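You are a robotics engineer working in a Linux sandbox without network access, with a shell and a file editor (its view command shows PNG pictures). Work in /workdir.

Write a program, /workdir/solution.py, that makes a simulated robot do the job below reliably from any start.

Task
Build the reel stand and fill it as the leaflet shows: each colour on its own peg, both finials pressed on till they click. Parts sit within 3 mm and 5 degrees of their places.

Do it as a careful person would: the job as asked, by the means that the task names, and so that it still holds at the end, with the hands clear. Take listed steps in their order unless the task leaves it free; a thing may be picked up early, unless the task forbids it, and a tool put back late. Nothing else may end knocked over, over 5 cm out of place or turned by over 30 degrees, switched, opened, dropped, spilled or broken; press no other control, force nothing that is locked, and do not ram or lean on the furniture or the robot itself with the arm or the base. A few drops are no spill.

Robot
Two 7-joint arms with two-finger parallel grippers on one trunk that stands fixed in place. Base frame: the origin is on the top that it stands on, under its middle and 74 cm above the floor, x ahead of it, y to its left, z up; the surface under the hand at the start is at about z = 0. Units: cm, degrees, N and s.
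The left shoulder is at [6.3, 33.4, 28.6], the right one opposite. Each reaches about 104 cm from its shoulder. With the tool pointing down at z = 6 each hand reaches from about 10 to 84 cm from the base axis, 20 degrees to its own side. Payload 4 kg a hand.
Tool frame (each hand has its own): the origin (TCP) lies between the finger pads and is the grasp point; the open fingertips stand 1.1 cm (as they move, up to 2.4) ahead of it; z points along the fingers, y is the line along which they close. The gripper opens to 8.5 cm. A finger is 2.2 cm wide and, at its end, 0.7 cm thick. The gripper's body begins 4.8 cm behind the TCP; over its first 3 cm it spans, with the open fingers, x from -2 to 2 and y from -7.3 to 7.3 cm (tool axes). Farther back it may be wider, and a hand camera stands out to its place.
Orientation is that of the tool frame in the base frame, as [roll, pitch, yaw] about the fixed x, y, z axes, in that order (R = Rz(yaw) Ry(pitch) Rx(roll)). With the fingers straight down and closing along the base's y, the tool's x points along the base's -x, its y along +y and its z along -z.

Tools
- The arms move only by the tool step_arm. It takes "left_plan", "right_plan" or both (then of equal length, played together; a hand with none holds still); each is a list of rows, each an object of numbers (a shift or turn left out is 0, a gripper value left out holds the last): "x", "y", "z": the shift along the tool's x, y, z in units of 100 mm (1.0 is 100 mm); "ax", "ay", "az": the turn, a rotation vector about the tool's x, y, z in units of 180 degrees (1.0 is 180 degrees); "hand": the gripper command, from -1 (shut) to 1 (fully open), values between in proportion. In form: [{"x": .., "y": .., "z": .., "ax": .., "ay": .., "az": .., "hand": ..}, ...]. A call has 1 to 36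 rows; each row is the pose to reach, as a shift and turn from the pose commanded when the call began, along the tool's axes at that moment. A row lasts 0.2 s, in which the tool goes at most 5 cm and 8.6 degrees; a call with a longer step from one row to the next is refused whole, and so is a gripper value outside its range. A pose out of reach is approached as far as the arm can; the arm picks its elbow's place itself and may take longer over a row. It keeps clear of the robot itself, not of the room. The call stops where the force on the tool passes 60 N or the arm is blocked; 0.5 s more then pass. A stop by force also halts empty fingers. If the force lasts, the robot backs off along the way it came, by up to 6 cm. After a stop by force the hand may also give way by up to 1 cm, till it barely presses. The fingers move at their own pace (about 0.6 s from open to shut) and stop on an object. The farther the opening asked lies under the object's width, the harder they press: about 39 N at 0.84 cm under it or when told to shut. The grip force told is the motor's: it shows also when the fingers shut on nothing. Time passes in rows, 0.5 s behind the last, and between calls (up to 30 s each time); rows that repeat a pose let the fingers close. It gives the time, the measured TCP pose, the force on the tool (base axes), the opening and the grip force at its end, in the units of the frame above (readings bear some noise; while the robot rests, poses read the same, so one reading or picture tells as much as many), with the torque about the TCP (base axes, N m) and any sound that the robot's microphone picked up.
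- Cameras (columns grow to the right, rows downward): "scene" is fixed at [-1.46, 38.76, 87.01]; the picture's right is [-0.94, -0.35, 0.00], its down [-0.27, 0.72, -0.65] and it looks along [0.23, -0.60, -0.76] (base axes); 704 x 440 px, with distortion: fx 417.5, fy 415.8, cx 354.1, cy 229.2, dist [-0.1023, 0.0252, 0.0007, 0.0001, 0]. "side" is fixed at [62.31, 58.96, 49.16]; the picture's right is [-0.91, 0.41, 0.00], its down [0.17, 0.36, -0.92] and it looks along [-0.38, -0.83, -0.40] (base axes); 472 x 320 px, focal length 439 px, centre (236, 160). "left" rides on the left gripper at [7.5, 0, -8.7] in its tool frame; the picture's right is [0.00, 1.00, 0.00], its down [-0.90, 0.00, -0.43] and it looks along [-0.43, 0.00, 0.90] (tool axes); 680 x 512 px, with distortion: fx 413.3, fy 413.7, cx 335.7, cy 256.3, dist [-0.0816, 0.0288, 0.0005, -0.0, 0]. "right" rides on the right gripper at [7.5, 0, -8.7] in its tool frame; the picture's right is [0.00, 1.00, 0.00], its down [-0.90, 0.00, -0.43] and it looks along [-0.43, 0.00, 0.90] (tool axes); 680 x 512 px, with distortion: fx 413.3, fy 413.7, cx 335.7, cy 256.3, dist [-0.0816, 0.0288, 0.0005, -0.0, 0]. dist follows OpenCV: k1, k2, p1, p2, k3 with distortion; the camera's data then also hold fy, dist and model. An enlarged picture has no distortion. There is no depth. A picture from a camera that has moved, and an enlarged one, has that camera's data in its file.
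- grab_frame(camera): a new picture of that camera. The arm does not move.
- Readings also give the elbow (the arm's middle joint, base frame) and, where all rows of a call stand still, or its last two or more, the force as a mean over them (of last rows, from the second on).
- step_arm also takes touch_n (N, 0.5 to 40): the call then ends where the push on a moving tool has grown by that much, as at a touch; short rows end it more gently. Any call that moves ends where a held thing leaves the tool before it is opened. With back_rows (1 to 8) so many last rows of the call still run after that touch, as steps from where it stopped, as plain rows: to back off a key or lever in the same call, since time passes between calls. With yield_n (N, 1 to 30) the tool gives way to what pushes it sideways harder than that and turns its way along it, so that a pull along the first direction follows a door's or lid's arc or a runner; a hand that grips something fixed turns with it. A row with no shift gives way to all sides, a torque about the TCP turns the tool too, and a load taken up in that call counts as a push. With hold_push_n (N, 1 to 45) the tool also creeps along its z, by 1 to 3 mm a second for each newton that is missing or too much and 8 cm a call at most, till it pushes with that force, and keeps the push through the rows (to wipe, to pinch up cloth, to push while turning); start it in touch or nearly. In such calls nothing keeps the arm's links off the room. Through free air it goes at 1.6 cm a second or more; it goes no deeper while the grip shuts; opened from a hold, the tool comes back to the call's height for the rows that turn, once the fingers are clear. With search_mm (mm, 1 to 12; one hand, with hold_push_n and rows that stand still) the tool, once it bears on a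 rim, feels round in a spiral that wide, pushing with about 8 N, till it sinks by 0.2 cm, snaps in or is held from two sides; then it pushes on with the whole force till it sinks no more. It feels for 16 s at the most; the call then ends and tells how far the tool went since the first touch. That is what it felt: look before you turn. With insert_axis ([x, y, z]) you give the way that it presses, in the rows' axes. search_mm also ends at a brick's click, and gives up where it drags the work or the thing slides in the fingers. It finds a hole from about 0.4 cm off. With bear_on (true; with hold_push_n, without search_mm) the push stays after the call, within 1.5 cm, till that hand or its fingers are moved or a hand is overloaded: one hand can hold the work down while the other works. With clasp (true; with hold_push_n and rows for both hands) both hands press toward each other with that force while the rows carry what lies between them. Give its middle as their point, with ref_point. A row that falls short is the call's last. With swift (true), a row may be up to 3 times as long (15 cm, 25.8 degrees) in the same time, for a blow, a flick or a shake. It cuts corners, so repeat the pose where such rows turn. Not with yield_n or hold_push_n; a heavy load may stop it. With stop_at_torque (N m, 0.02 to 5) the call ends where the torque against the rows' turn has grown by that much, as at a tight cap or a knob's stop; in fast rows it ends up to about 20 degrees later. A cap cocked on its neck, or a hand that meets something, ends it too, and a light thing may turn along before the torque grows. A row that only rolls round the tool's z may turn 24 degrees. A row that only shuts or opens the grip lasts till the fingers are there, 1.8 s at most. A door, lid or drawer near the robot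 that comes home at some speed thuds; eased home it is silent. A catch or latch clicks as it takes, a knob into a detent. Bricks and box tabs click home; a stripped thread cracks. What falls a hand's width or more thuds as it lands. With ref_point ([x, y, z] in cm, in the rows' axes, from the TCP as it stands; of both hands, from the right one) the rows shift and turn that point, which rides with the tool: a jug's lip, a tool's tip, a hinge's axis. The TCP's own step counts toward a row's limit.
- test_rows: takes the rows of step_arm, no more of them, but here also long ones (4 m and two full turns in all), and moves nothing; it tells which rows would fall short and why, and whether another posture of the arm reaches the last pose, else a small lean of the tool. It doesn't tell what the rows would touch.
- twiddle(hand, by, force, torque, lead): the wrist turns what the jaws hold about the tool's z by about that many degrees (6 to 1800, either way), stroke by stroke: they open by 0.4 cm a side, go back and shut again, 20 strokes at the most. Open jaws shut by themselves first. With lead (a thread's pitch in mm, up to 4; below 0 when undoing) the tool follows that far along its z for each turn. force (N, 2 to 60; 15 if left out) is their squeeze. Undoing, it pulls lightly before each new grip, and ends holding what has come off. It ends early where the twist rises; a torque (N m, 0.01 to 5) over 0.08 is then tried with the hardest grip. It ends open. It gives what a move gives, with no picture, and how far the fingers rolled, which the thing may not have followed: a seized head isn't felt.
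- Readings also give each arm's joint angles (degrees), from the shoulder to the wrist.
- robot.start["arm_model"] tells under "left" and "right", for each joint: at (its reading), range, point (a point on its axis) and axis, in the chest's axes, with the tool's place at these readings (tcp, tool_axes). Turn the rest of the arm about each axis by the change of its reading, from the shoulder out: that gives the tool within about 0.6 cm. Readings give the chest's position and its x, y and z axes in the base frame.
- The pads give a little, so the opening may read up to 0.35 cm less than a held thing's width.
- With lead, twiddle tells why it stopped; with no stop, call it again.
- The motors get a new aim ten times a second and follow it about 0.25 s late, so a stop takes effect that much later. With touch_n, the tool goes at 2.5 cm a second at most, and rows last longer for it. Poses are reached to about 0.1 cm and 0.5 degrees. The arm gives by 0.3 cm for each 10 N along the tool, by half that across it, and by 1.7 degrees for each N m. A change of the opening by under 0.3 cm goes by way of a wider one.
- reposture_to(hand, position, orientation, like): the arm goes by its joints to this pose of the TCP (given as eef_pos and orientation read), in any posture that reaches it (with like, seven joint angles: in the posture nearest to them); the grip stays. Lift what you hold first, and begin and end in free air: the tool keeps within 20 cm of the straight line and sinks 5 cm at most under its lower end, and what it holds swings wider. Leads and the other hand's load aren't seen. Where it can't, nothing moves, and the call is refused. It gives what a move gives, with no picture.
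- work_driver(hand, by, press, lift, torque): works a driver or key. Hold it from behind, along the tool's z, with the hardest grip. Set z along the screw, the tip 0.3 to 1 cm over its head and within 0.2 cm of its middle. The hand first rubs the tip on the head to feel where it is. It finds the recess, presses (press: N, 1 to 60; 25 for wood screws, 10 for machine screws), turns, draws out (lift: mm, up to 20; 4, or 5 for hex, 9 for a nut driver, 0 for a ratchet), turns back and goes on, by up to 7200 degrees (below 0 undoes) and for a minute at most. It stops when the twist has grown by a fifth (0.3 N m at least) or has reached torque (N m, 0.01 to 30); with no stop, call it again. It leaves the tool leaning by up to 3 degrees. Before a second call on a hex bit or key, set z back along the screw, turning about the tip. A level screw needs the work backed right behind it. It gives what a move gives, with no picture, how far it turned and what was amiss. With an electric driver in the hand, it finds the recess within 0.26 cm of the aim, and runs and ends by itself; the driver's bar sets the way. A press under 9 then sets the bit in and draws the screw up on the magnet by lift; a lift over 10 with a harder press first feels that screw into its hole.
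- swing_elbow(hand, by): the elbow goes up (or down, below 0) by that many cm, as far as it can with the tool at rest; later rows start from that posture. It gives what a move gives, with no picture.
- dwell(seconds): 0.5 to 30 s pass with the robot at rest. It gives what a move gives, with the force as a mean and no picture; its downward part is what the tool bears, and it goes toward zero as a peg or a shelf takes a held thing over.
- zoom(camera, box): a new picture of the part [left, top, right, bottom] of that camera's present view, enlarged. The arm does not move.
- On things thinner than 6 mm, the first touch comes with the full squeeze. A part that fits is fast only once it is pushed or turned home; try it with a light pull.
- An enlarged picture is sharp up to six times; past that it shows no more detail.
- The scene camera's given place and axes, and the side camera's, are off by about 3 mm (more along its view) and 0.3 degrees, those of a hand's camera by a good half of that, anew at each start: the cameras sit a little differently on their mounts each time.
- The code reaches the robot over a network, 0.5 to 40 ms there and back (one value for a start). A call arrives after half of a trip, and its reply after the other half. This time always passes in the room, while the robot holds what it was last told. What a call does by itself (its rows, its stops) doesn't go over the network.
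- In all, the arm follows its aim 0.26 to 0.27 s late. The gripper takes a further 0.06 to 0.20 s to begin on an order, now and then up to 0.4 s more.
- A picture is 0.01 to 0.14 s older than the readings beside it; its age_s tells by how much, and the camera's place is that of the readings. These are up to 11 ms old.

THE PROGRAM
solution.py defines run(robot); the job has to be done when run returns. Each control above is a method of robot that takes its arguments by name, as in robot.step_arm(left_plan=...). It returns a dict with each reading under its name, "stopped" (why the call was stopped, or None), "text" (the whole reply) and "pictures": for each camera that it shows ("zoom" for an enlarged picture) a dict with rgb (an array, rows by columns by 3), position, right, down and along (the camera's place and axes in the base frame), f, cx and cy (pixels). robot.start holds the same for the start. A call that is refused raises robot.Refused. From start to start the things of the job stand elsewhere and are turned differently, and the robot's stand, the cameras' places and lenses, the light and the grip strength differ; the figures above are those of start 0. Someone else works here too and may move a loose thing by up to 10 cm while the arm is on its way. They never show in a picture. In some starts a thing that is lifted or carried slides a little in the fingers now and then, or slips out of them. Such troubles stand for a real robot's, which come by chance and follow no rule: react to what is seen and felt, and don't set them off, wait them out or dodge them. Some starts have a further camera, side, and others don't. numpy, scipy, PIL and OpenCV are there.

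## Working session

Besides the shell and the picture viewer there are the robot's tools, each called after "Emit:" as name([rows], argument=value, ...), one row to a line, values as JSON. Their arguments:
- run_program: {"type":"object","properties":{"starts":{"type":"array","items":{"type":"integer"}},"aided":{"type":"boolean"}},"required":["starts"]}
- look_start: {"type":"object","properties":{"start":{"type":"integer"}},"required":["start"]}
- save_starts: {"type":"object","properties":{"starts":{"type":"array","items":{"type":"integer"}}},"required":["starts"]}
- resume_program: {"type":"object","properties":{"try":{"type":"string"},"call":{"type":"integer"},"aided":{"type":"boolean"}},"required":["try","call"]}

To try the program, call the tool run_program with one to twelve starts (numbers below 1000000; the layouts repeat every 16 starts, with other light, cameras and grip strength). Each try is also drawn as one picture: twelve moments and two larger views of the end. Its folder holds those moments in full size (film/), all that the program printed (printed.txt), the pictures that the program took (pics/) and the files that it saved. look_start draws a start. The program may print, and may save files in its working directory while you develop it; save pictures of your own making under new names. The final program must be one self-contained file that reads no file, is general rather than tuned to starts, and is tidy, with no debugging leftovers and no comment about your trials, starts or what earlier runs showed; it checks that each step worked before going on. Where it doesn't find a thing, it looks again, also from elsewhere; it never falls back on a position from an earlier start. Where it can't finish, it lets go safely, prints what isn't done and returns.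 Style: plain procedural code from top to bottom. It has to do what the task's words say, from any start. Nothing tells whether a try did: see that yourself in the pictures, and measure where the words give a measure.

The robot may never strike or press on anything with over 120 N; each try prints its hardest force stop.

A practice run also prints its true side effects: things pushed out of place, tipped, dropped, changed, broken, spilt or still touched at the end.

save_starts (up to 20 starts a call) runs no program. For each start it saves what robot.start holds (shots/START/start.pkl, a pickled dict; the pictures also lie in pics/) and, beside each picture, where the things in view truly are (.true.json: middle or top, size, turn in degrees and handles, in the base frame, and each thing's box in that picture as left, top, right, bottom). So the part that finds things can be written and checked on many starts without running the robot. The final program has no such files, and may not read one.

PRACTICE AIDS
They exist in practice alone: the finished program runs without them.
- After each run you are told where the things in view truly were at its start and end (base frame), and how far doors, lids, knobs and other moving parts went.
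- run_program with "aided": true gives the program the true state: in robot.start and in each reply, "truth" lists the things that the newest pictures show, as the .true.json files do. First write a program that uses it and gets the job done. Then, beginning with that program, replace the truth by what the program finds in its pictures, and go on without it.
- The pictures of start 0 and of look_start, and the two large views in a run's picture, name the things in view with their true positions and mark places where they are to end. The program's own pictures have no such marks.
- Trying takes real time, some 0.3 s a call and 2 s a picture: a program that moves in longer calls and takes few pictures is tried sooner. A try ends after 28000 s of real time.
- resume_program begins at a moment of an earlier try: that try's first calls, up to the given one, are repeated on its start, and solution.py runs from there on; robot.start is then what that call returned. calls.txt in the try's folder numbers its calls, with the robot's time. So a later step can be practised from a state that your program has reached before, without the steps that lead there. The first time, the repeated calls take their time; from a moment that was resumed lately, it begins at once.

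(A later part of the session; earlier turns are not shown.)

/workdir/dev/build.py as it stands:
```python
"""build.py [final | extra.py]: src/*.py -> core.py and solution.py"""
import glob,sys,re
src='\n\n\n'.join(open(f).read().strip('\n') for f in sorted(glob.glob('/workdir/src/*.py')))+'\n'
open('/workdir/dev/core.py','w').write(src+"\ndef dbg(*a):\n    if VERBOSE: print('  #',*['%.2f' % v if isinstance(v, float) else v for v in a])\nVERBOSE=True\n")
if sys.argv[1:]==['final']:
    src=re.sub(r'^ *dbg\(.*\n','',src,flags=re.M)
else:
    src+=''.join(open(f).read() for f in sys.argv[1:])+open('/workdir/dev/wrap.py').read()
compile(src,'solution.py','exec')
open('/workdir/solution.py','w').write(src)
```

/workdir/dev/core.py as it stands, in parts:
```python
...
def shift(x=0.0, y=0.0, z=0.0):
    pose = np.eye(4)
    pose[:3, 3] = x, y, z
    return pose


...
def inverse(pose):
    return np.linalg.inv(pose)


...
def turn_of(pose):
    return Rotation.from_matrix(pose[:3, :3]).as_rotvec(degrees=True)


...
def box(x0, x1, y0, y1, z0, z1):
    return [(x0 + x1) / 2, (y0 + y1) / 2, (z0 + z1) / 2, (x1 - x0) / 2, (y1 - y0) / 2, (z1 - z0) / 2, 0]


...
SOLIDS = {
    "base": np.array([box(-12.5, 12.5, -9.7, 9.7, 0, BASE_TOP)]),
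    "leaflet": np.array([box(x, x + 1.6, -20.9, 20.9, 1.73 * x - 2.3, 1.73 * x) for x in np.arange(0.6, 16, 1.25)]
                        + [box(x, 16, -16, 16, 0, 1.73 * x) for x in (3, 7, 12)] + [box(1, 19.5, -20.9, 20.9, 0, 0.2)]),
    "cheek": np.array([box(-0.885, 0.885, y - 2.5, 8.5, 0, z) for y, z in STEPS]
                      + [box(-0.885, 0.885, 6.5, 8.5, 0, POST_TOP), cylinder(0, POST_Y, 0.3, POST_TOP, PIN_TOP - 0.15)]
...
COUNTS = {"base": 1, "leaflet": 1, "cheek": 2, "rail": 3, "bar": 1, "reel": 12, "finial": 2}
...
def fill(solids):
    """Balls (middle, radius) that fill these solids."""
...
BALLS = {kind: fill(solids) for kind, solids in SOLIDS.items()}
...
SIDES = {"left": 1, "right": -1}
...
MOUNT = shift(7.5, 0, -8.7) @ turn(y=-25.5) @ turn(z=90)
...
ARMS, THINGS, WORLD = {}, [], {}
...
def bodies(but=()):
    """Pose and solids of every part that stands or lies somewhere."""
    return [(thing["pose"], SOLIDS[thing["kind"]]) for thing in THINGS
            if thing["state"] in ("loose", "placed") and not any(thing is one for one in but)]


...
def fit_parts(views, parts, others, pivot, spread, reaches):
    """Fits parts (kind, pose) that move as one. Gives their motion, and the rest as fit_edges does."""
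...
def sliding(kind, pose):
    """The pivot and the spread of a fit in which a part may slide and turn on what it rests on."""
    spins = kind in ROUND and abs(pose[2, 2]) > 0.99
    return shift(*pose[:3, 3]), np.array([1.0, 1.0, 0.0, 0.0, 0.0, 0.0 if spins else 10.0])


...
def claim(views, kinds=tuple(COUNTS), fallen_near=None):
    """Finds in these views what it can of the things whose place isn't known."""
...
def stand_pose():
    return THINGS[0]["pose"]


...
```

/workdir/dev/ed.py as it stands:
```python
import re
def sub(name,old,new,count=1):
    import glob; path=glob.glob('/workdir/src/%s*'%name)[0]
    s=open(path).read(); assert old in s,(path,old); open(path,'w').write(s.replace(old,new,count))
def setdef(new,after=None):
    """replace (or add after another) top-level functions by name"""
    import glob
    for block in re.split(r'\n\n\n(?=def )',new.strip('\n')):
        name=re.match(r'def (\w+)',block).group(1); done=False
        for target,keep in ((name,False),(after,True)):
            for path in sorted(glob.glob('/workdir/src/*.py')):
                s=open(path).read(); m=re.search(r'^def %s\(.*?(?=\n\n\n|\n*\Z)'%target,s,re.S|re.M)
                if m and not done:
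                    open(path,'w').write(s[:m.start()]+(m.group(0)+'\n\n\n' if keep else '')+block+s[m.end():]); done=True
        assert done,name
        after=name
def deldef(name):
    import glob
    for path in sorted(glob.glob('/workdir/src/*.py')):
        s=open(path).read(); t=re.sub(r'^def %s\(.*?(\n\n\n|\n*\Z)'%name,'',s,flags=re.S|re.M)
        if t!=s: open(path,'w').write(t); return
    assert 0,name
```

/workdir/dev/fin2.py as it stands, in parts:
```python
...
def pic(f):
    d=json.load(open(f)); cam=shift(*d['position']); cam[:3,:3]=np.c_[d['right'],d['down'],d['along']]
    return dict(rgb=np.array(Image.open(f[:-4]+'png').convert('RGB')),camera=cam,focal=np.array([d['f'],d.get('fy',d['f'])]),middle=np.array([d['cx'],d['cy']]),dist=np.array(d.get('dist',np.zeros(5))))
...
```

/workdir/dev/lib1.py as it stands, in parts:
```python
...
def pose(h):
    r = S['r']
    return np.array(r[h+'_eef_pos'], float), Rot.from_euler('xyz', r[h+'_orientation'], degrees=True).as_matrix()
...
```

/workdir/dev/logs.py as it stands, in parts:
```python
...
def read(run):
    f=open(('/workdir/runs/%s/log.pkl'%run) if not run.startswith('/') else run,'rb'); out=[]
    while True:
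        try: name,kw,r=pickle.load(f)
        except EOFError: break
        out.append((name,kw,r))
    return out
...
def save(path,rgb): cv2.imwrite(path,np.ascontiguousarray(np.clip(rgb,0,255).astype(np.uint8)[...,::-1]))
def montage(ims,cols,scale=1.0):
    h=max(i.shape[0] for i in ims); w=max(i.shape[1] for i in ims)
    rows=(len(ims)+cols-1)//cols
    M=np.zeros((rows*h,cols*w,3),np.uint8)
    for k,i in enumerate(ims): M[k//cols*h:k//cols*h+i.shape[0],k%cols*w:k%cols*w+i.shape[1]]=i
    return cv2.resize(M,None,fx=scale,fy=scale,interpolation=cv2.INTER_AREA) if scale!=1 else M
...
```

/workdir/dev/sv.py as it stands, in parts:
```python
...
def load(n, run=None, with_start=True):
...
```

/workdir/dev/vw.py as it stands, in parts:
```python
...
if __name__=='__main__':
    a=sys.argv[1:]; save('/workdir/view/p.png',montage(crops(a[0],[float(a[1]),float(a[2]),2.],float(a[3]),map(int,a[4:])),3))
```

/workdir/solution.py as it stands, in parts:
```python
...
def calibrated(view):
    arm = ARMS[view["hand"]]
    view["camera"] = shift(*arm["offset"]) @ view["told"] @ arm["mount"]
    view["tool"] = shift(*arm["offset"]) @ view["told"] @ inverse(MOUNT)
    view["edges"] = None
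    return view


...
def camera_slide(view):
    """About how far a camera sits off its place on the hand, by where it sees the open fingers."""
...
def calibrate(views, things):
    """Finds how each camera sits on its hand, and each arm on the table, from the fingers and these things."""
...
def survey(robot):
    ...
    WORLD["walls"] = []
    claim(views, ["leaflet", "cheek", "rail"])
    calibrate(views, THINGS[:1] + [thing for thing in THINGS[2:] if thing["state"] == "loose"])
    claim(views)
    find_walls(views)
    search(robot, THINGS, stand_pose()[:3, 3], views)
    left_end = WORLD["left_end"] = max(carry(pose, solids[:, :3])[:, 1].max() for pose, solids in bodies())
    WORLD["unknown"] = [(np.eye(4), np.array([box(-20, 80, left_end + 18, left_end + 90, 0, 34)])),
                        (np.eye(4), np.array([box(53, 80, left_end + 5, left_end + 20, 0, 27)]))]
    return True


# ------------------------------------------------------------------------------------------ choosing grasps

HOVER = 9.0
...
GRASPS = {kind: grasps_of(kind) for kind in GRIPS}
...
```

```bash
cd /workdir; for s in 52002 52003 52007 52013; do d=runs/027_start$s; echo $s $(ls $d) $(ls $d/pics/*.json | wc -l) $(stat -c %y $d/film.png); done; head -3 runs/027_start52002/calls.txt; ls runs/027_start52002/pics | head -4; cat $(ls runs/027_start52002/pics/*.json | sed -n 20p); for s in 52002 52003 52007; do echo; echo == $s; python3 - <<E
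import glob,json
F=sorted(glob.glob('runs/027_start$s/pics/*.json'),key=lambda f:int(f.split('/')[-1].split('_')[0]))
print(' '.join('%s%s(%.0f,%.0f,%.1f)'%(f.split('/')[-1].split('_')[0],f.split('_')[-1][0],*json.load(open(f))['position']) for f in F[12:75]))
E
done
```

```text
52002 calls.txt film film.png pics printed.txt solution.py 196 1970-01-01 00:00:00.000000000 +0000
52003 calls.txt film film.png pics printed.txt solution.py 203 1970-01-01 00:00:00.000000000 +0000
52007 calls.txt film film.png pics printed.txt solution.py 287 1970-01-01 00:00:00.000000000 +0000
52013 calls.txt film film.png pics printed.txt solution.py 155 1970-01-01 00:00:00.000000000 +0000
1 3.8 s reposture_to
2 4.5 s reposture_to
3 5.5 s reposture_to
000_left.json
000_left.png
000_right.json
000_right.png
{"position": [53.56, 63.91, 49.0], "right": [-0.5016, -0.8652, -0.0015], "down": [-0.8651, 0.5016, 0.0078], "along": [-0.006, 0.0053, -1.0], "f": 413.3, "cx": 335.7, "cy": 256.3, "fy": 413.7, "dist": [-0.0816, 0.0288, 0.0005, -0.0, 0], "model": "radial", "age_s": 0.114}
== 52002
134r(35,-11,47.9) 152l(36,72,47.9) 160l(52,57,46.0) 171l(20,57,46.0) 198r(-26,-21,47.9) 209r(28,-7,46.0) 224r(-22,-29,48.0) 253l(-14,58,47.8) 261l(10,67,46.0) 267l(-27,43,45.9) 292l(13,-26,49.0) 302l(23,-20,46.1) 308l(25,-24,46.1) 323l(43,62,46.0) 330l(46,76,46.0) 337l(55,64,49.0) 346l(14,65,47.9) 358l(-7,73,46.0) 364l(24,84,45.9) 383l(24,-19,30.0) 389l(24,-19,13.2) 400l(22,16,23.2) 404l(22,16,15.6) 411l(22,16,14.2) 415l(21,16,23.1) 422l(17,-10,30.0) 428l(17,-10,13.1) 434l(25,-5,23.2) 438l(25,-5,15.7) 445l(25,-5,14.1) 450l(25,-5,23.1) 459l(44,31,18.8) 465l(44,31,9.8) 476l(27,-7,22.4) 480l(27,-7,15.7) 485l(27,-7,13.4) 489l(27,-7,22.4) 498l(43,38,18.8) 505l(43,38,9.7) 515l(32,-6,24.8) 519l(32,-7,17.6) 524l(32,-7,15.3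) 528l(32,-7,24.4) 553r(23,25,20.4) 560r(23,25,11.4) 569r(33,17,29.0) 573r(33,17,22.3) 578r(33,17,20.0) 582r(33,17,29.0) 599r(65,-14,23.0) 605r(51,-9,46.1) 610r(54,-28,49.2) 628l(33,-18,46.1) 639l(46,13,47.7) 658r(56,-9,46.1) 677l(30,-2,46.0) 697r(24,14,48.0) 714l(46,13,45.9) 721l(21,-8,45.9) 731l(38,44,45.9) 736l(55,34,49.0) 747l(54,48,49.0) 765r(42,-39,46.0)

== 52003
118r(35,-20,47.9) 136l(33,64,47.9) 144l(49,48,45.9) 155l(18,49,45.9) 175r(-23,-41,47.8) 187r(-14,-47,47.9) 220r(-18,-23,49.1) 247l(-12,59,47.7) 255l(11,67,45.9) 262l(-2,54,47.8) 290l(13,-26,49.0) 304l(23,-20,46.0) 309l(24,-24,46.0) 323l(46,44,46.0) 335l(48,71,45.9) 342l(54,55,49.0) 366l(-10,8,49.0) 459l(-14,18,45.9) 478l(28,-19,29.9) 485l(28,-19,13.2) 492l(23,8,23.1) 496l(23,8,15.7) 503l(23,8,14.1) 507l(23,8,23.2) 517l(23,-28,31.0) 523l(22,-28,22.0) 529l(30,-13,31.9) 533l(30,-13,24.5) 540l(30,-13,23.0) 544l(31,-13,31.8) 555l(43,39,18.7) 561l(42,39,9.7) 572l(24,-15,22.3) 576l(25,-15,15.6) 582l(24,-15,13.3) 586l(25,-15,22.3) 595l(41,25,18.8) 601l(41,25,9.8) 610l(29,-15,24.9) 614l(30,-15,18.1) 620l(29,-15,15.9) 624l(29,-15,24.9) 634l(31,21,21.4) 640l(31,21,12.4) 650l(42,-2,30.0) 654l(42,-2,23.4) 659l(42,-2,21.0) 663l(42,-2,29.9) 675l(23,-45,23.8) 681l(23,-45,14.7) 693l(33,-1,30.7) 697l(33,-1,28.4) 702l(33,-1,24.5) 706l(33,-1,33.5) 718l(28,-51,24.8) 724l(28,-51,15.7) 737l(34,-3,31.7) 741l(34,-3,29.4) 746l(34,-3,25.5) 750l(34,-3,34.5) 771r(47,-47,22.3) 777r(47,-47,13.2) 787r(38,2,29.2)

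== 52007
133r(30,-52,47.9) 148l(32,27,47.9) 158l(32,9,46.0) 163l(10,4,46.0) 182r(-4,-56,47.8) 194r(19,-59,46.0) 200r(-6,-76,46.1) 218l(41,-4,46.0) 230l(56,2,47.9) 239l(51,-8,47.9) 258r(35,-83,46.2) 269r(52,-60,46.0) 276r(49,-76,49.2) 288r(-18,-59,46.0) 298r(5,-60,49.1) 307r(17,-64,46.0) 322r(49,7,47.9) 344l(47,42,46.0) 351l(55,28,49.0) 367r(23,-58,26.3) 373r(23,-58,12.9) 384r(32,-46,22.9) 388r(32,-46,15.2) 395r(32,-46,13.9) 399r(32,-46,23.0) 408r(23,-52,28.3) 414r(23,-52,14.9) 423r(34,-25,24.8) 427r(34,-25,17.4) 434r(34,-25,16.0) 438r(34,-25,25.1) 447r(39,1,20.4) 453r(39,1,11.4) 461r(33,-25,24.0) 465r(33,-25,18.1) 470r(33,-27,25.3) 474r(33,-28,18.9) 480r(33,-29,18.4) 485r(32,-31,26.0) 489r(32,-31,19.3) 494r(32,-33,19.0) 499r(31,-35,25.7) 503r(31,-35,19.3) 508r(31,-36,18.8) 519r(34,-31,47.8) 526r(50,-46,46.0) 533r(24,-50,46.0) 544r(47,-26,47.8) 552r(57,-48,46.0) 575l(23,-24,46.0) 597r(31,-37,47.9) 619l(36,-19,46.0) 637r(22,-61,46.0) 655l(34,4,46.0) 666l(56,5,47.8) 689r(49,-18,46.0) 699r(44,-68,46.0) 709r(54,-63,49.0) 715r(54,-56,49.1) 736l(13,-11,49.1) 758r(22,-9,49.1) 783l(25,-22,46.0) 801r(13,-75,47.8)
```

```bash
cd /workdir/dev; sed -n '/^def make_view/,/^def to_pixels/p;/^def shown_edges/,/^def find_edges/p' ../src/30_pictures.py | head -60; cat > t95.py <<'E'
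from vw import *
from fin2 import pic
import glob
def views_of(run,count):
    F=sorted(glob.glob(f'../runs/{run}/pics/*_left.json')+glob.glob(f'../runs/{run}/pics/*_right.json'),key=lambda f:int(f.split('/')[-1].split('_')[0]))[:count]
    V=[]
    for f in F:
        v=pic(f); h=f.split('_')[-1][:-5]; v.update(hand=h,told=v['camera'],tool=v['camera']@inverse(MOUNT),reading=v['camera']@inverse(MOUNT),opening=8.5,other_arm=np.zeros((0,4)),edges=None); V.append(v)
    return V
E
for s in 52002 52003 52004 52005 52006 52007 52008 52009 52010 52011 52012 52013; do python3 - <<E
import glob,json
F=sorted(glob.glob('../runs/027_start$s/pics/*_left.json')+glob.glob('../runs/027_start$s/pics/*_right.json'),key=lambda f:int(f.split('/')[-1].split('_')[0]))
z=[json.load(open(f))['position'][2] for f in F]
print($s,'survey views',next(i for i,v in enumerate(z) if v<36),'high',sum(v>44 for v in z))
E
done; for s in 41000 41001 41002 41003 41004 41005 41006 41007 41008 41009 41010 41011; do python3 - <<E
import glob,json
F=sorted(glob.glob('../runs/023_start$s/pics/*_left.json')+glob.glob('../runs/023_start$s/pics/*_right.json'),key=lambda f:int(f.split('/')[-1].split('_')[0]))
z=[json.load(open(f))['position'][2] for f in F]
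print($s,'survey views',next(i for i,v in enumerate(z) if v<36),'high',sum(v>44 for v in z))
E
done
```

```text
def make_view(hand, picture):
    told = shift(*picture["position"])
    told[:3, :3] = Rotation.from_matrix(np.c_[picture["right"], picture["down"], picture["along"]]).as_matrix()
    view = {"hand": hand, "rgb": np.ascontiguousarray(picture["rgb"], np.uint8), "told": told,
            "focal": np.array([picture["f"], picture.get("fy", picture["f"])]),
            "middle": np.array([picture["cx"], picture["cy"]]),
            "dist": np.array(picture.get("dist", np.zeros(5)), float),
            "opening": ARMS[hand]["opening"], "other_arm": arm_balls(OTHER[hand])}
    return calibrated(view)


def calibrated(view):
    arm = ARMS[view["hand"]]
    view["camera"] = shift(*arm["offset"]) @ view["told"] @ arm["mount"]
    view["tool"] = shift(*arm["offset"]) @ view["told"] @ inverse(MOUNT)
    view["edges"] = None
    return view


def look(robot, hand):
    """A picture of this hand's camera, once the arm is at rest."""
    note(robot.dwell(seconds=0.5))
    view = make_view(hand, robot.grab_frame(camera=hand)["pictures"][hand])
    ARMS[hand]["bias"] = ARMS[hand]["reading"][:3, 3] - view["tool"][:3, 3]
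    return view


def to_pixels(view, points):
def shown_edges(view, kind, pose, others):
    """The edge samples of a part that this view should show."""
    eye = view["camera"][:3, 3]
    edges = facing(EDGES[kind], carry(inverse(pose), eye))
    points, directions = edge_points(edges, inverse(view["camera"]) @ pose)
    sideways = np.abs((unit(points) * directions).sum(1)) < 0.975
    points = carry(view["camera"], points)
    if gap_between(view["tool"], pose) < 6:  # In the hand's shadow a light rim may be darker than what is behind it.
        edges[edges[:, 6] != 0, 7] = 0
    return edges[sideways & in_sight(view, points, others) & unhidden(eye, points, [(pose, SOLIDS[kind])], -0.02)]


def find_edges(view, edges, pose, reach):
52002 survey views 29 high 96
52003 survey views 28 high 77
52004 survey views 1 high 29
52005 survey views 27 high 34
52006 survey views 29 high 36
52007 survey views 29 high 258
52008 survey views 28 high 29
52009 survey views 29 high 45
52010 survey views 0 high 31
52011 survey views 0 high 27
52012 survey views 28 high 29
52013 survey views 0 high 30
41000 survey views 0 high 12
41001 survey views 0 high 12
41002 survey views 11 high 12
41003 survey views 1 high 15
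41004 survey views 11 high 12
41005 survey views 1 high 12
41006 survey views 0 high 12
41007 survey views 0 high 12
41008 survey views 0 high 12
41009 survey views 11 high 12
41010 survey views 0 high 15
41011 survey views 11 high 15
```

```bash
cd /workdir/dev; cat > /tmp/e.py <<'E'
from ed import *
sub('15','''    "leaflet": np.array([box(x, x + 1.6, -20.9, 20.9, 1.73 * x - 2.3, 1.73 * x) for x in np.arange(0.6, 16, 1.25)]
''','''    "leaflet": np.array([box(x + 0.6, x + 2.2, -20.9, 20.9, max(1.73 * x - 1.3, 0), 1.73 * x + 1)
                         for x in np.arange(0, 15.5, 1.25)]
''')
E
PYTHONPATH=. python3 /tmp/e.py; cd ..; python3 dev/build.py final; cd dev; cat >> t95.py <<'E'
fixed=SOLIDS['leaflet']
MODELS={'old':np.array([box(x + 0.6, 16, -20.9, 20.9, 0, 1.73 * x + 1) for x in np.arange(0, 15.5, 1.25)]),
 '027':np.array([box(x, x + 1.6, -20.9, 20.9, 1.73 * x - 2.3, 1.73 * x) for x in np.arange(0.6, 16, 1.25)]+[list(s) for s in fixed[-4:]]),'fixed':fixed}
for s in sys.argv[1:]:
    V=views_of('027_start'+s,11)
    THINGS[:]=[{"kind": kind, "state": "lost", "pose": shift(30), "tint": None, "failed": [], "searches": 0} for kind, count in COUNTS.items() for _ in range(count)]
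    for h in SIDES: ARMS[h]={'holds':None}
    WORLD.update(walls=[],left_end=150)
    claim(V[:5],['base']); WORLD['left_end']=stand_pose()[1,3]+38; out=[s,THINGS[0]['state'],stand_pose()[:2,3]]
    for name,m in MODELS.items():
        SOLIDS['leaflet']=m; BALLS['leaflet']=fill(m); THINGS[1].update(state='lost',pose=shift(30)); claim(V,['leaflet'])
        t=THINGS[1]; out+=['|',name,t['state']]
        if t['state']=='loose': out+=[t['pose'][:2,3],round(turn_of(t['pose'])[2],1),'%.2f %d'%fit_parts(V,[('leaflet',t['pose'])],bodies([t]),*sliding('leaflet',t['pose']),(.15,))[2:]]
    print(*out,flush=True)
E
export OMP_NUM_THREADS=1 OPENBLAS_NUM_THREADS=1; (timeout 170 python3 t95.py 52002 52003 52004 52005 52006 52007 > /tmp/a.txt 2>&1 &  timeout 170 python3 t95.py 52008 52009 52010 52011 52012 52013 > /tmp/b.txt 2>&1; wait); cat /tmp/a.txt /tmp/b.txt
```

```text
52002 loose [30.67  6.09] | old lost | 027 lost | fixed lost
52003 loose [30.59 -2.5 ] | old loose [51.51  8.87] -7.6 0.66 753 | 027 lost | fixed loose [51.51  8.87] -7.6 0.66 753
52004 loose [ 24.81 -34.09] | old lost | 027 lost | fixed lost
52005 loose [29.08  4.41] | old lost | 027 lost | fixed lost
52006 loose [ 26.58 -30.91] | old loose [ 53.86 -30.85] 0.8 0.75 620 | 027 lost | fixed loose [ 53.86 -30.85] 0.8 0.75 620
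52007 loose [ 25.78 -34.35] | old lost | 027 lost | fixed lost
52008 loose [25.09  8.26] | old loose [50.74 12.81] -3.6 0.59 733 | 027 lost | fixed loose [50.74 12.81] -3.6 0.59 733
52009 loose [28.63  1.27] | old lost | 027 lost | fixed lost
52010 loose [34.85 17.22] | old loose [53.84 16.96] -0.1 0.64 848 | 027 lost | fixed loose [53.84 16.96] -0.1 0.64 848
52011 loose [26.19 -0.54] | old lost | 027 lost | fixed lost
52012 loose [24.77 10.72] | old lost | 027 lost | fixed lost
52013 loose [21.47  6.45] | old loose [53.51 10.18] 1.1 0.65 623 | 027 lost | fixed loose [53.51 10.18] 1.1 0.65 623
```

```bash
cd /workdir/dev; python3 - <<'E'
s=open('t95.py').read()
s=s.replace("ARMS[h]={'holds':None}","ARMS[h]={'holds':None,'offset':np.zeros(3),'mount':np.eye(4)}\n    for v in V[:2]: ARMS[v['hand']]['mount']=shift(*camera_slide(v))\n    for v in V: calibrated(v)")
s=s.replace("claim(V[:5],['base']);","claim(V[:5],['base']); calibrate(V,THINGS[:1]);")
open('t95.py','w').write(s)
E
export OMP_NUM_THREADS=1 OPENBLAS_NUM_THREADS=1; (timeout 200 python3 t95.py 52002 52003 52004 52005 52006 52007 > /tmp/a.txt 2>&1 &  timeout 200 python3 t95.py 52008 52009 52010 52011 52012 52013 > /tmp/b.txt 2>&1; wait); cat /tmp/a.txt /tmp/b.txt; cd ..; diff dev/sol_023.py solution.py | grep -c '^>' ; grep -c dbg solution.py; awk 'length>120' solution.py; cd dev; python3 - <<'E'
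from vw import *
from PIL import Image
ims=[]
for s,n in ((52007,'453_right'),(52007,'461_right'),(52007,'485_right'),(52002,'582_right'),(52002,'599_right'),(52002,'639_left')):
    im=np.array(Image.open(f'../runs/027_start{s}/pics/{n}.png').convert('RGB').resize((400,300))); cv2.putText(im,f'{s} {n}',(4,18),0,.6,(255,255,0),2); ims.append(im)
save('/workdir/view/p.png',montage(ims,3))
E
```

```text
52002 loose [30.83  6.36] | old loose [53.87  6.84] -0.0 0.75 807 | 027 lost | fixed loose [53.87  6.84] -0.0 0.75 807
52003 loose [30.41 -2.51] | old loose [51.4   9.79] -7.7 0.72 742 | 027 lost | fixed loose [51.4   9.79] -7.7 0.72 742
52004 loose [ 24.82 -34.13] | old loose [ 53.6  -36.41] 3.3 0.91 581 | 027 lost | fixed loose [ 53.6  -36.41] 3.3 0.91 581
52005 loose [29.11  4.42] | old loose [52.13  6.34] 4.9 0.82 805 | 027 lost | fixed loose [52.13  6.34] 4.9 0.82 805
52006 loose [ 26.74 -31.1 ] | old loose [ 53.67 -30.78] 1.0 0.81 626 | 027 lost | fixed loose [ 53.67 -30.78] 1.0 0.81 626
52007 loose [ 25.71 -34.36] | old loose [ 53.56 -33.27] -1.0 0.70 555 | 027 lost | fixed loose [ 53.56 -33.27] -1.0 0.70 555
52008 loose [25.15  8.08] | old loose [50.44 11.83] -3.9 0.71 749 | 027 lost | fixed loose [50.44 11.83] -3.9 0.71 749
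52009 loose [28.76  1.12] | old loose [53.82  5.94] 0.0 0.85 697 | 027 lost | fixed loose [53.82  5.94] 0.0 0.85 697
52010 loose [34.91 17.16] | old loose [53.93 15.26] 0.0 0.75 833 | 027 lost | fixed loose [53.93 15.26] 0.0 0.75 833
52011 loose [26.1  -0.53] | old loose [48.57 -0.1 ] 1.1 0.78 832 | 027 lost | fixed loose [48.57 -0.1 ] 1.1 0.78 832
52012 loose [24.83 10.93] | old loose [43.49 20.99] 0.7 0.84 717 | 027 lost | fixed loose [43.49 20.99] 0.7 0.84 717
52013 loose [21.34  6.33] | old loose [53.69 11.03] 0.8 0.68 620 | 027 lost | fixed loose [53.69 11.03] 0.8 0.68 620
27
0
```

View /workdir/view/p.png

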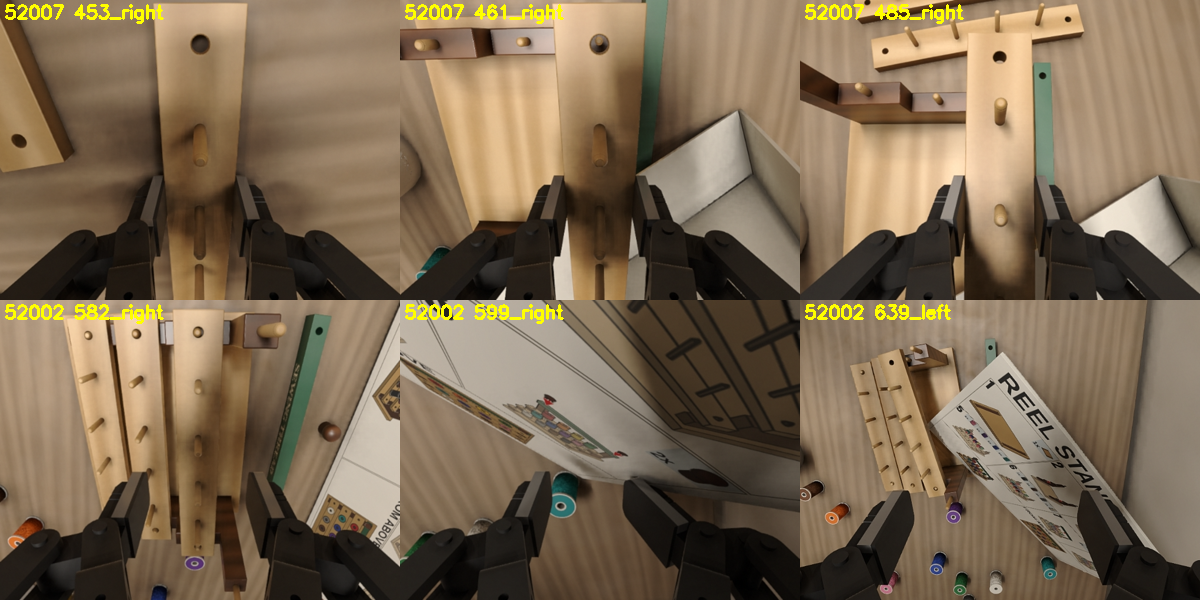

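```bash
cd /workdir/dev; cat > /tmp/e.py <<'E'
from ed import *
sub('50','''left_end + 20, 0, 27)]))]
''','''left_end + 20, 0, 27)]))]
    if THINGS[1]["state"] == "lost":
        print("The leaflet wasn't found: the arms keep out of the room behind the parts.")
        back = max(pose[0, 3] for pose, _ in bodies() if abs(pose[1, 3] - y) < 16)
        WORLD["unknown"].append((shift(max(back, x + 12), y), np.array([box(7, 60, -24, 24, 0, 27)])))
''')
E
PYTHONPATH=. python3 /tmp/e.py; cd ..; python3 dev/build.py final; grep -c dbg solution.py; awk 'length>120' solution.py; python3 -c "
import solution as s, numpy as np
print(s.BALLS['leaflet'][:,2].min(), len(s.GRASPS['reel']))"; sed -n '/^def survey/,/^# ---/p' solution.py | tail -14; cp solution.py dev/sol_028.py; cp -r src dev/src_028; rm -rf __pycache__
```

```text
0
0.1 110
    claim(views)
    find_walls(views)
    search(robot, THINGS, stand_pose()[:3, 3], views)
    left_end = WORLD["left_end"] = max(carry(pose, solids[:, :3])[:, 1].max() for pose, solids in bodies())
    WORLD["unknown"] = [(np.eye(4), np.array([box(-20, 80, left_end + 18, left_end + 90, 0, 34)])),
                        (np.eye(4), np.array([box(53, 80, left_end + 5, left_end + 20, 0, 27)]))]
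    if THINGS[1]["state"] == "lost":
        print("The leaflet wasn't found: the arms keep out of the room behind the parts.")
        back = max(pose[0, 3] for pose, _ in bodies() if abs(pose[1, 3] - y) < 16)
        WORLD["unknown"].append((shift(max(back, x + 12), y), np.array([box(7, 60, -24, 24, 0, 27)])))
    return True


# ------------------------------------------------------------------------------------------ choosing grasps
```

Emit:
run_program(starts=[53010,53015])

```text
start 53010: the program ran to its end; ended at 1397 s after 972 calls; force stops 0; side effects: none; picture: runs/028_start53010/film.png
truly, at the start (base frame, cm): reel stand base middle [30.9, 6.4, 0.9], turned -81.0 degrees; stepped cheek middle [24.7, -10.1, 8.4], turned -88.0 degrees; stepped cheek middle [31.4, -18.8, 8.4], turned -91.0 degrees; peg rail middle [33.1, 25.1, 2.2], turned -2.0 degrees; peg rail middle [31.3, 31.9, 2.2], turned -3.0 degrees; peg rail middle [30.3, 38.1, 2.2], turned -1.0 degrees; white thread reel middle [45.9, -31.3, 2.2], turned 89.0 degrees; grey thread reel middle [38.9, -38.8, 2.2], turned -85.0 degrees; brown thread reel middle [6.8, -7.7, 2.2], turned -23.0 degrees; black thread reel middle [35.5, -46.8, 2.2], turned -159.0 degrees; teal thread reel middle [56.8, -21.7, 2.2], turned 166.0 degrees; blue thread reel middle [32.8, -25.8, 2.2], turned 31.0 degrees; purple thread reel middle [37.4, -12.6, 2.2], turned 104.0 degrees; pink thread reel middle [20.6, -31.6, 2.2], turned 141.0 degrees; red thread reel middle [63.3, -20.8, 2.2], turned 25.0 degrees; orange thread reel middle [11.6, -13.1, 2.2], turned -173.0 degrees
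truly, at the end (base frame, cm): reel stand base middle [30.9, 6.5, 0.9], turned -81.0 degrees; stepped cheek middle [29.3, 16.8, 9.4], turned -81.0 degrees; stepped cheek middle [32.5, -3.9, 9.4], turned -81.0 degrees; peg rail middle [24.9, 5.5, 5.8], turned -81.0 degrees; peg rail middle [29.9, 6.2, 8.3], turned -81.0 degrees; peg rail middle [34.9, 7.0, 10.8], turned -82.0 degrees; white thread reel middle [23.8, 12.4, 7.0], turned -24.0 degrees; grey thread reel middle [24.5, 7.8, 7.0], turned 28.0 degrees; brown thread reel middle [25.2, 3.3, 7.0], turned -149.0 degrees; black thread reel middle [25.9, -1.4, 7.0], turned -26.0 degrees; teal thread reel middle [28.9, 13.0, 9.5], turned -110.0 degrees; blue thread reel middle [29.6, 8.5, 9.5], turned 69.0 degrees; purple thread reel middle [30.3, 4.0, 9.5], turned 142.0 degrees; pink thread reel middle [30.9, -0.6, 9.5], turned -150.0 degrees; red thread reel middle [33.8, 13.8, 12.0], turned 64.0 degrees; orange thread reel middle [34.5, 9.3, 12.0], turned -135.0 degrees
The reel stand is built and filled.

start 53015: the program ran to its end; ended at 1374 s after 974 calls; force stops 0; side effects: none; picture: runs/028_start53015/film.png
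truly, at the start (base frame, cm): reel stand base middle [25.6, -34.3, 0.9], turned -99.0 degrees; stepped cheek middle [30.0, -52.0, 8.4], turned -93.0 degrees; stepped cheek middle [31.4, -57.3, 8.4], turned -85.0 degrees; peg rail middle [32.4, -15.2, 2.2], turned 1.0 degrees; peg rail middle [30.9, -8.6, 2.2], turned 1.0 degrees; peg rail middle [49.0, -0.9, 2.2], turned 170.0 degrees; white thread reel middle [13.2, -61.9, 2.2], turned 128.0 degrees; grey thread reel middle [26.3, -67.8, 2.2], turned 48.0 degrees; brown thread reel middle [39.8, -77.6, 2.2], turned 127.0 degrees; black thread reel middle [45.3, -79.6, 2.2], turned 178.0 degrees; teal thread reel middle [6.8, -48.7, 2.2], turned -179.0 degrees; blue thread reel middle [33.8, -84.9, 2.2], turned 148.0 degrees; purple thread reel middle [26.7, -73.8, 2.2], turned 52.0 degrees; pink thread reel middle [10.3, -78.8, 2.2], turned 66.0 degrees; red thread reel middle [38.3, -64.6, 2.2], turned -2.0 degrees; orange thread reel middle [42.4, -71.1, 2.2], turned 86.0 degrees
truly, at the end (base frame, cm): reel stand base middle [25.6, -34.2, 0.9], turned -99.0 degrees; stepped cheek middle [27.3, -23.8, 9.4], turned 81.0 degrees; stepped cheek middle [24.0, -44.6, 9.4], turned 81.0 degrees; peg rail middle [21.7, -33.5, 10.8], turned -99.0 degrees; peg rail middle [26.6, -34.3, 8.3], turned 81.0 degrees; peg rail middle [31.6, -35.2, 5.8], turned 81.0 degrees; white thread reel middle [30.5, -42.0, 7.0], turned 180.0 degrees; grey thread reel middle [31.2, -37.5, 7.0], turned 129.0 degrees; brown thread reel middle [32.0, -33.0, 7.0], turned 178.0 degrees; black thread reel middle [32.7, -28.5, 7.0], turned -101.0 degrees; teal thread reel middle [25.6, -41.1, 9.5], turned -113.0 degrees; blue thread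 reel middle [26.2, -36.5, 9.5], turned -41.0 degrees; purple thread reel middle [27.0, -32.1, 9.5], turned 163.0 degrees; pink thread reel middle [27.7, -27.5, 9.5], turned -93.0 degrees; red thread reel middle [20.6, -40.3, 12.0], turned 18.0 degrees; orange thread reel middle [21.3, -35.8, 12.0], turned 104.0 degrees
A part slipped out of the right hand at the step: top bar.
The reel stand is built and filled.
```

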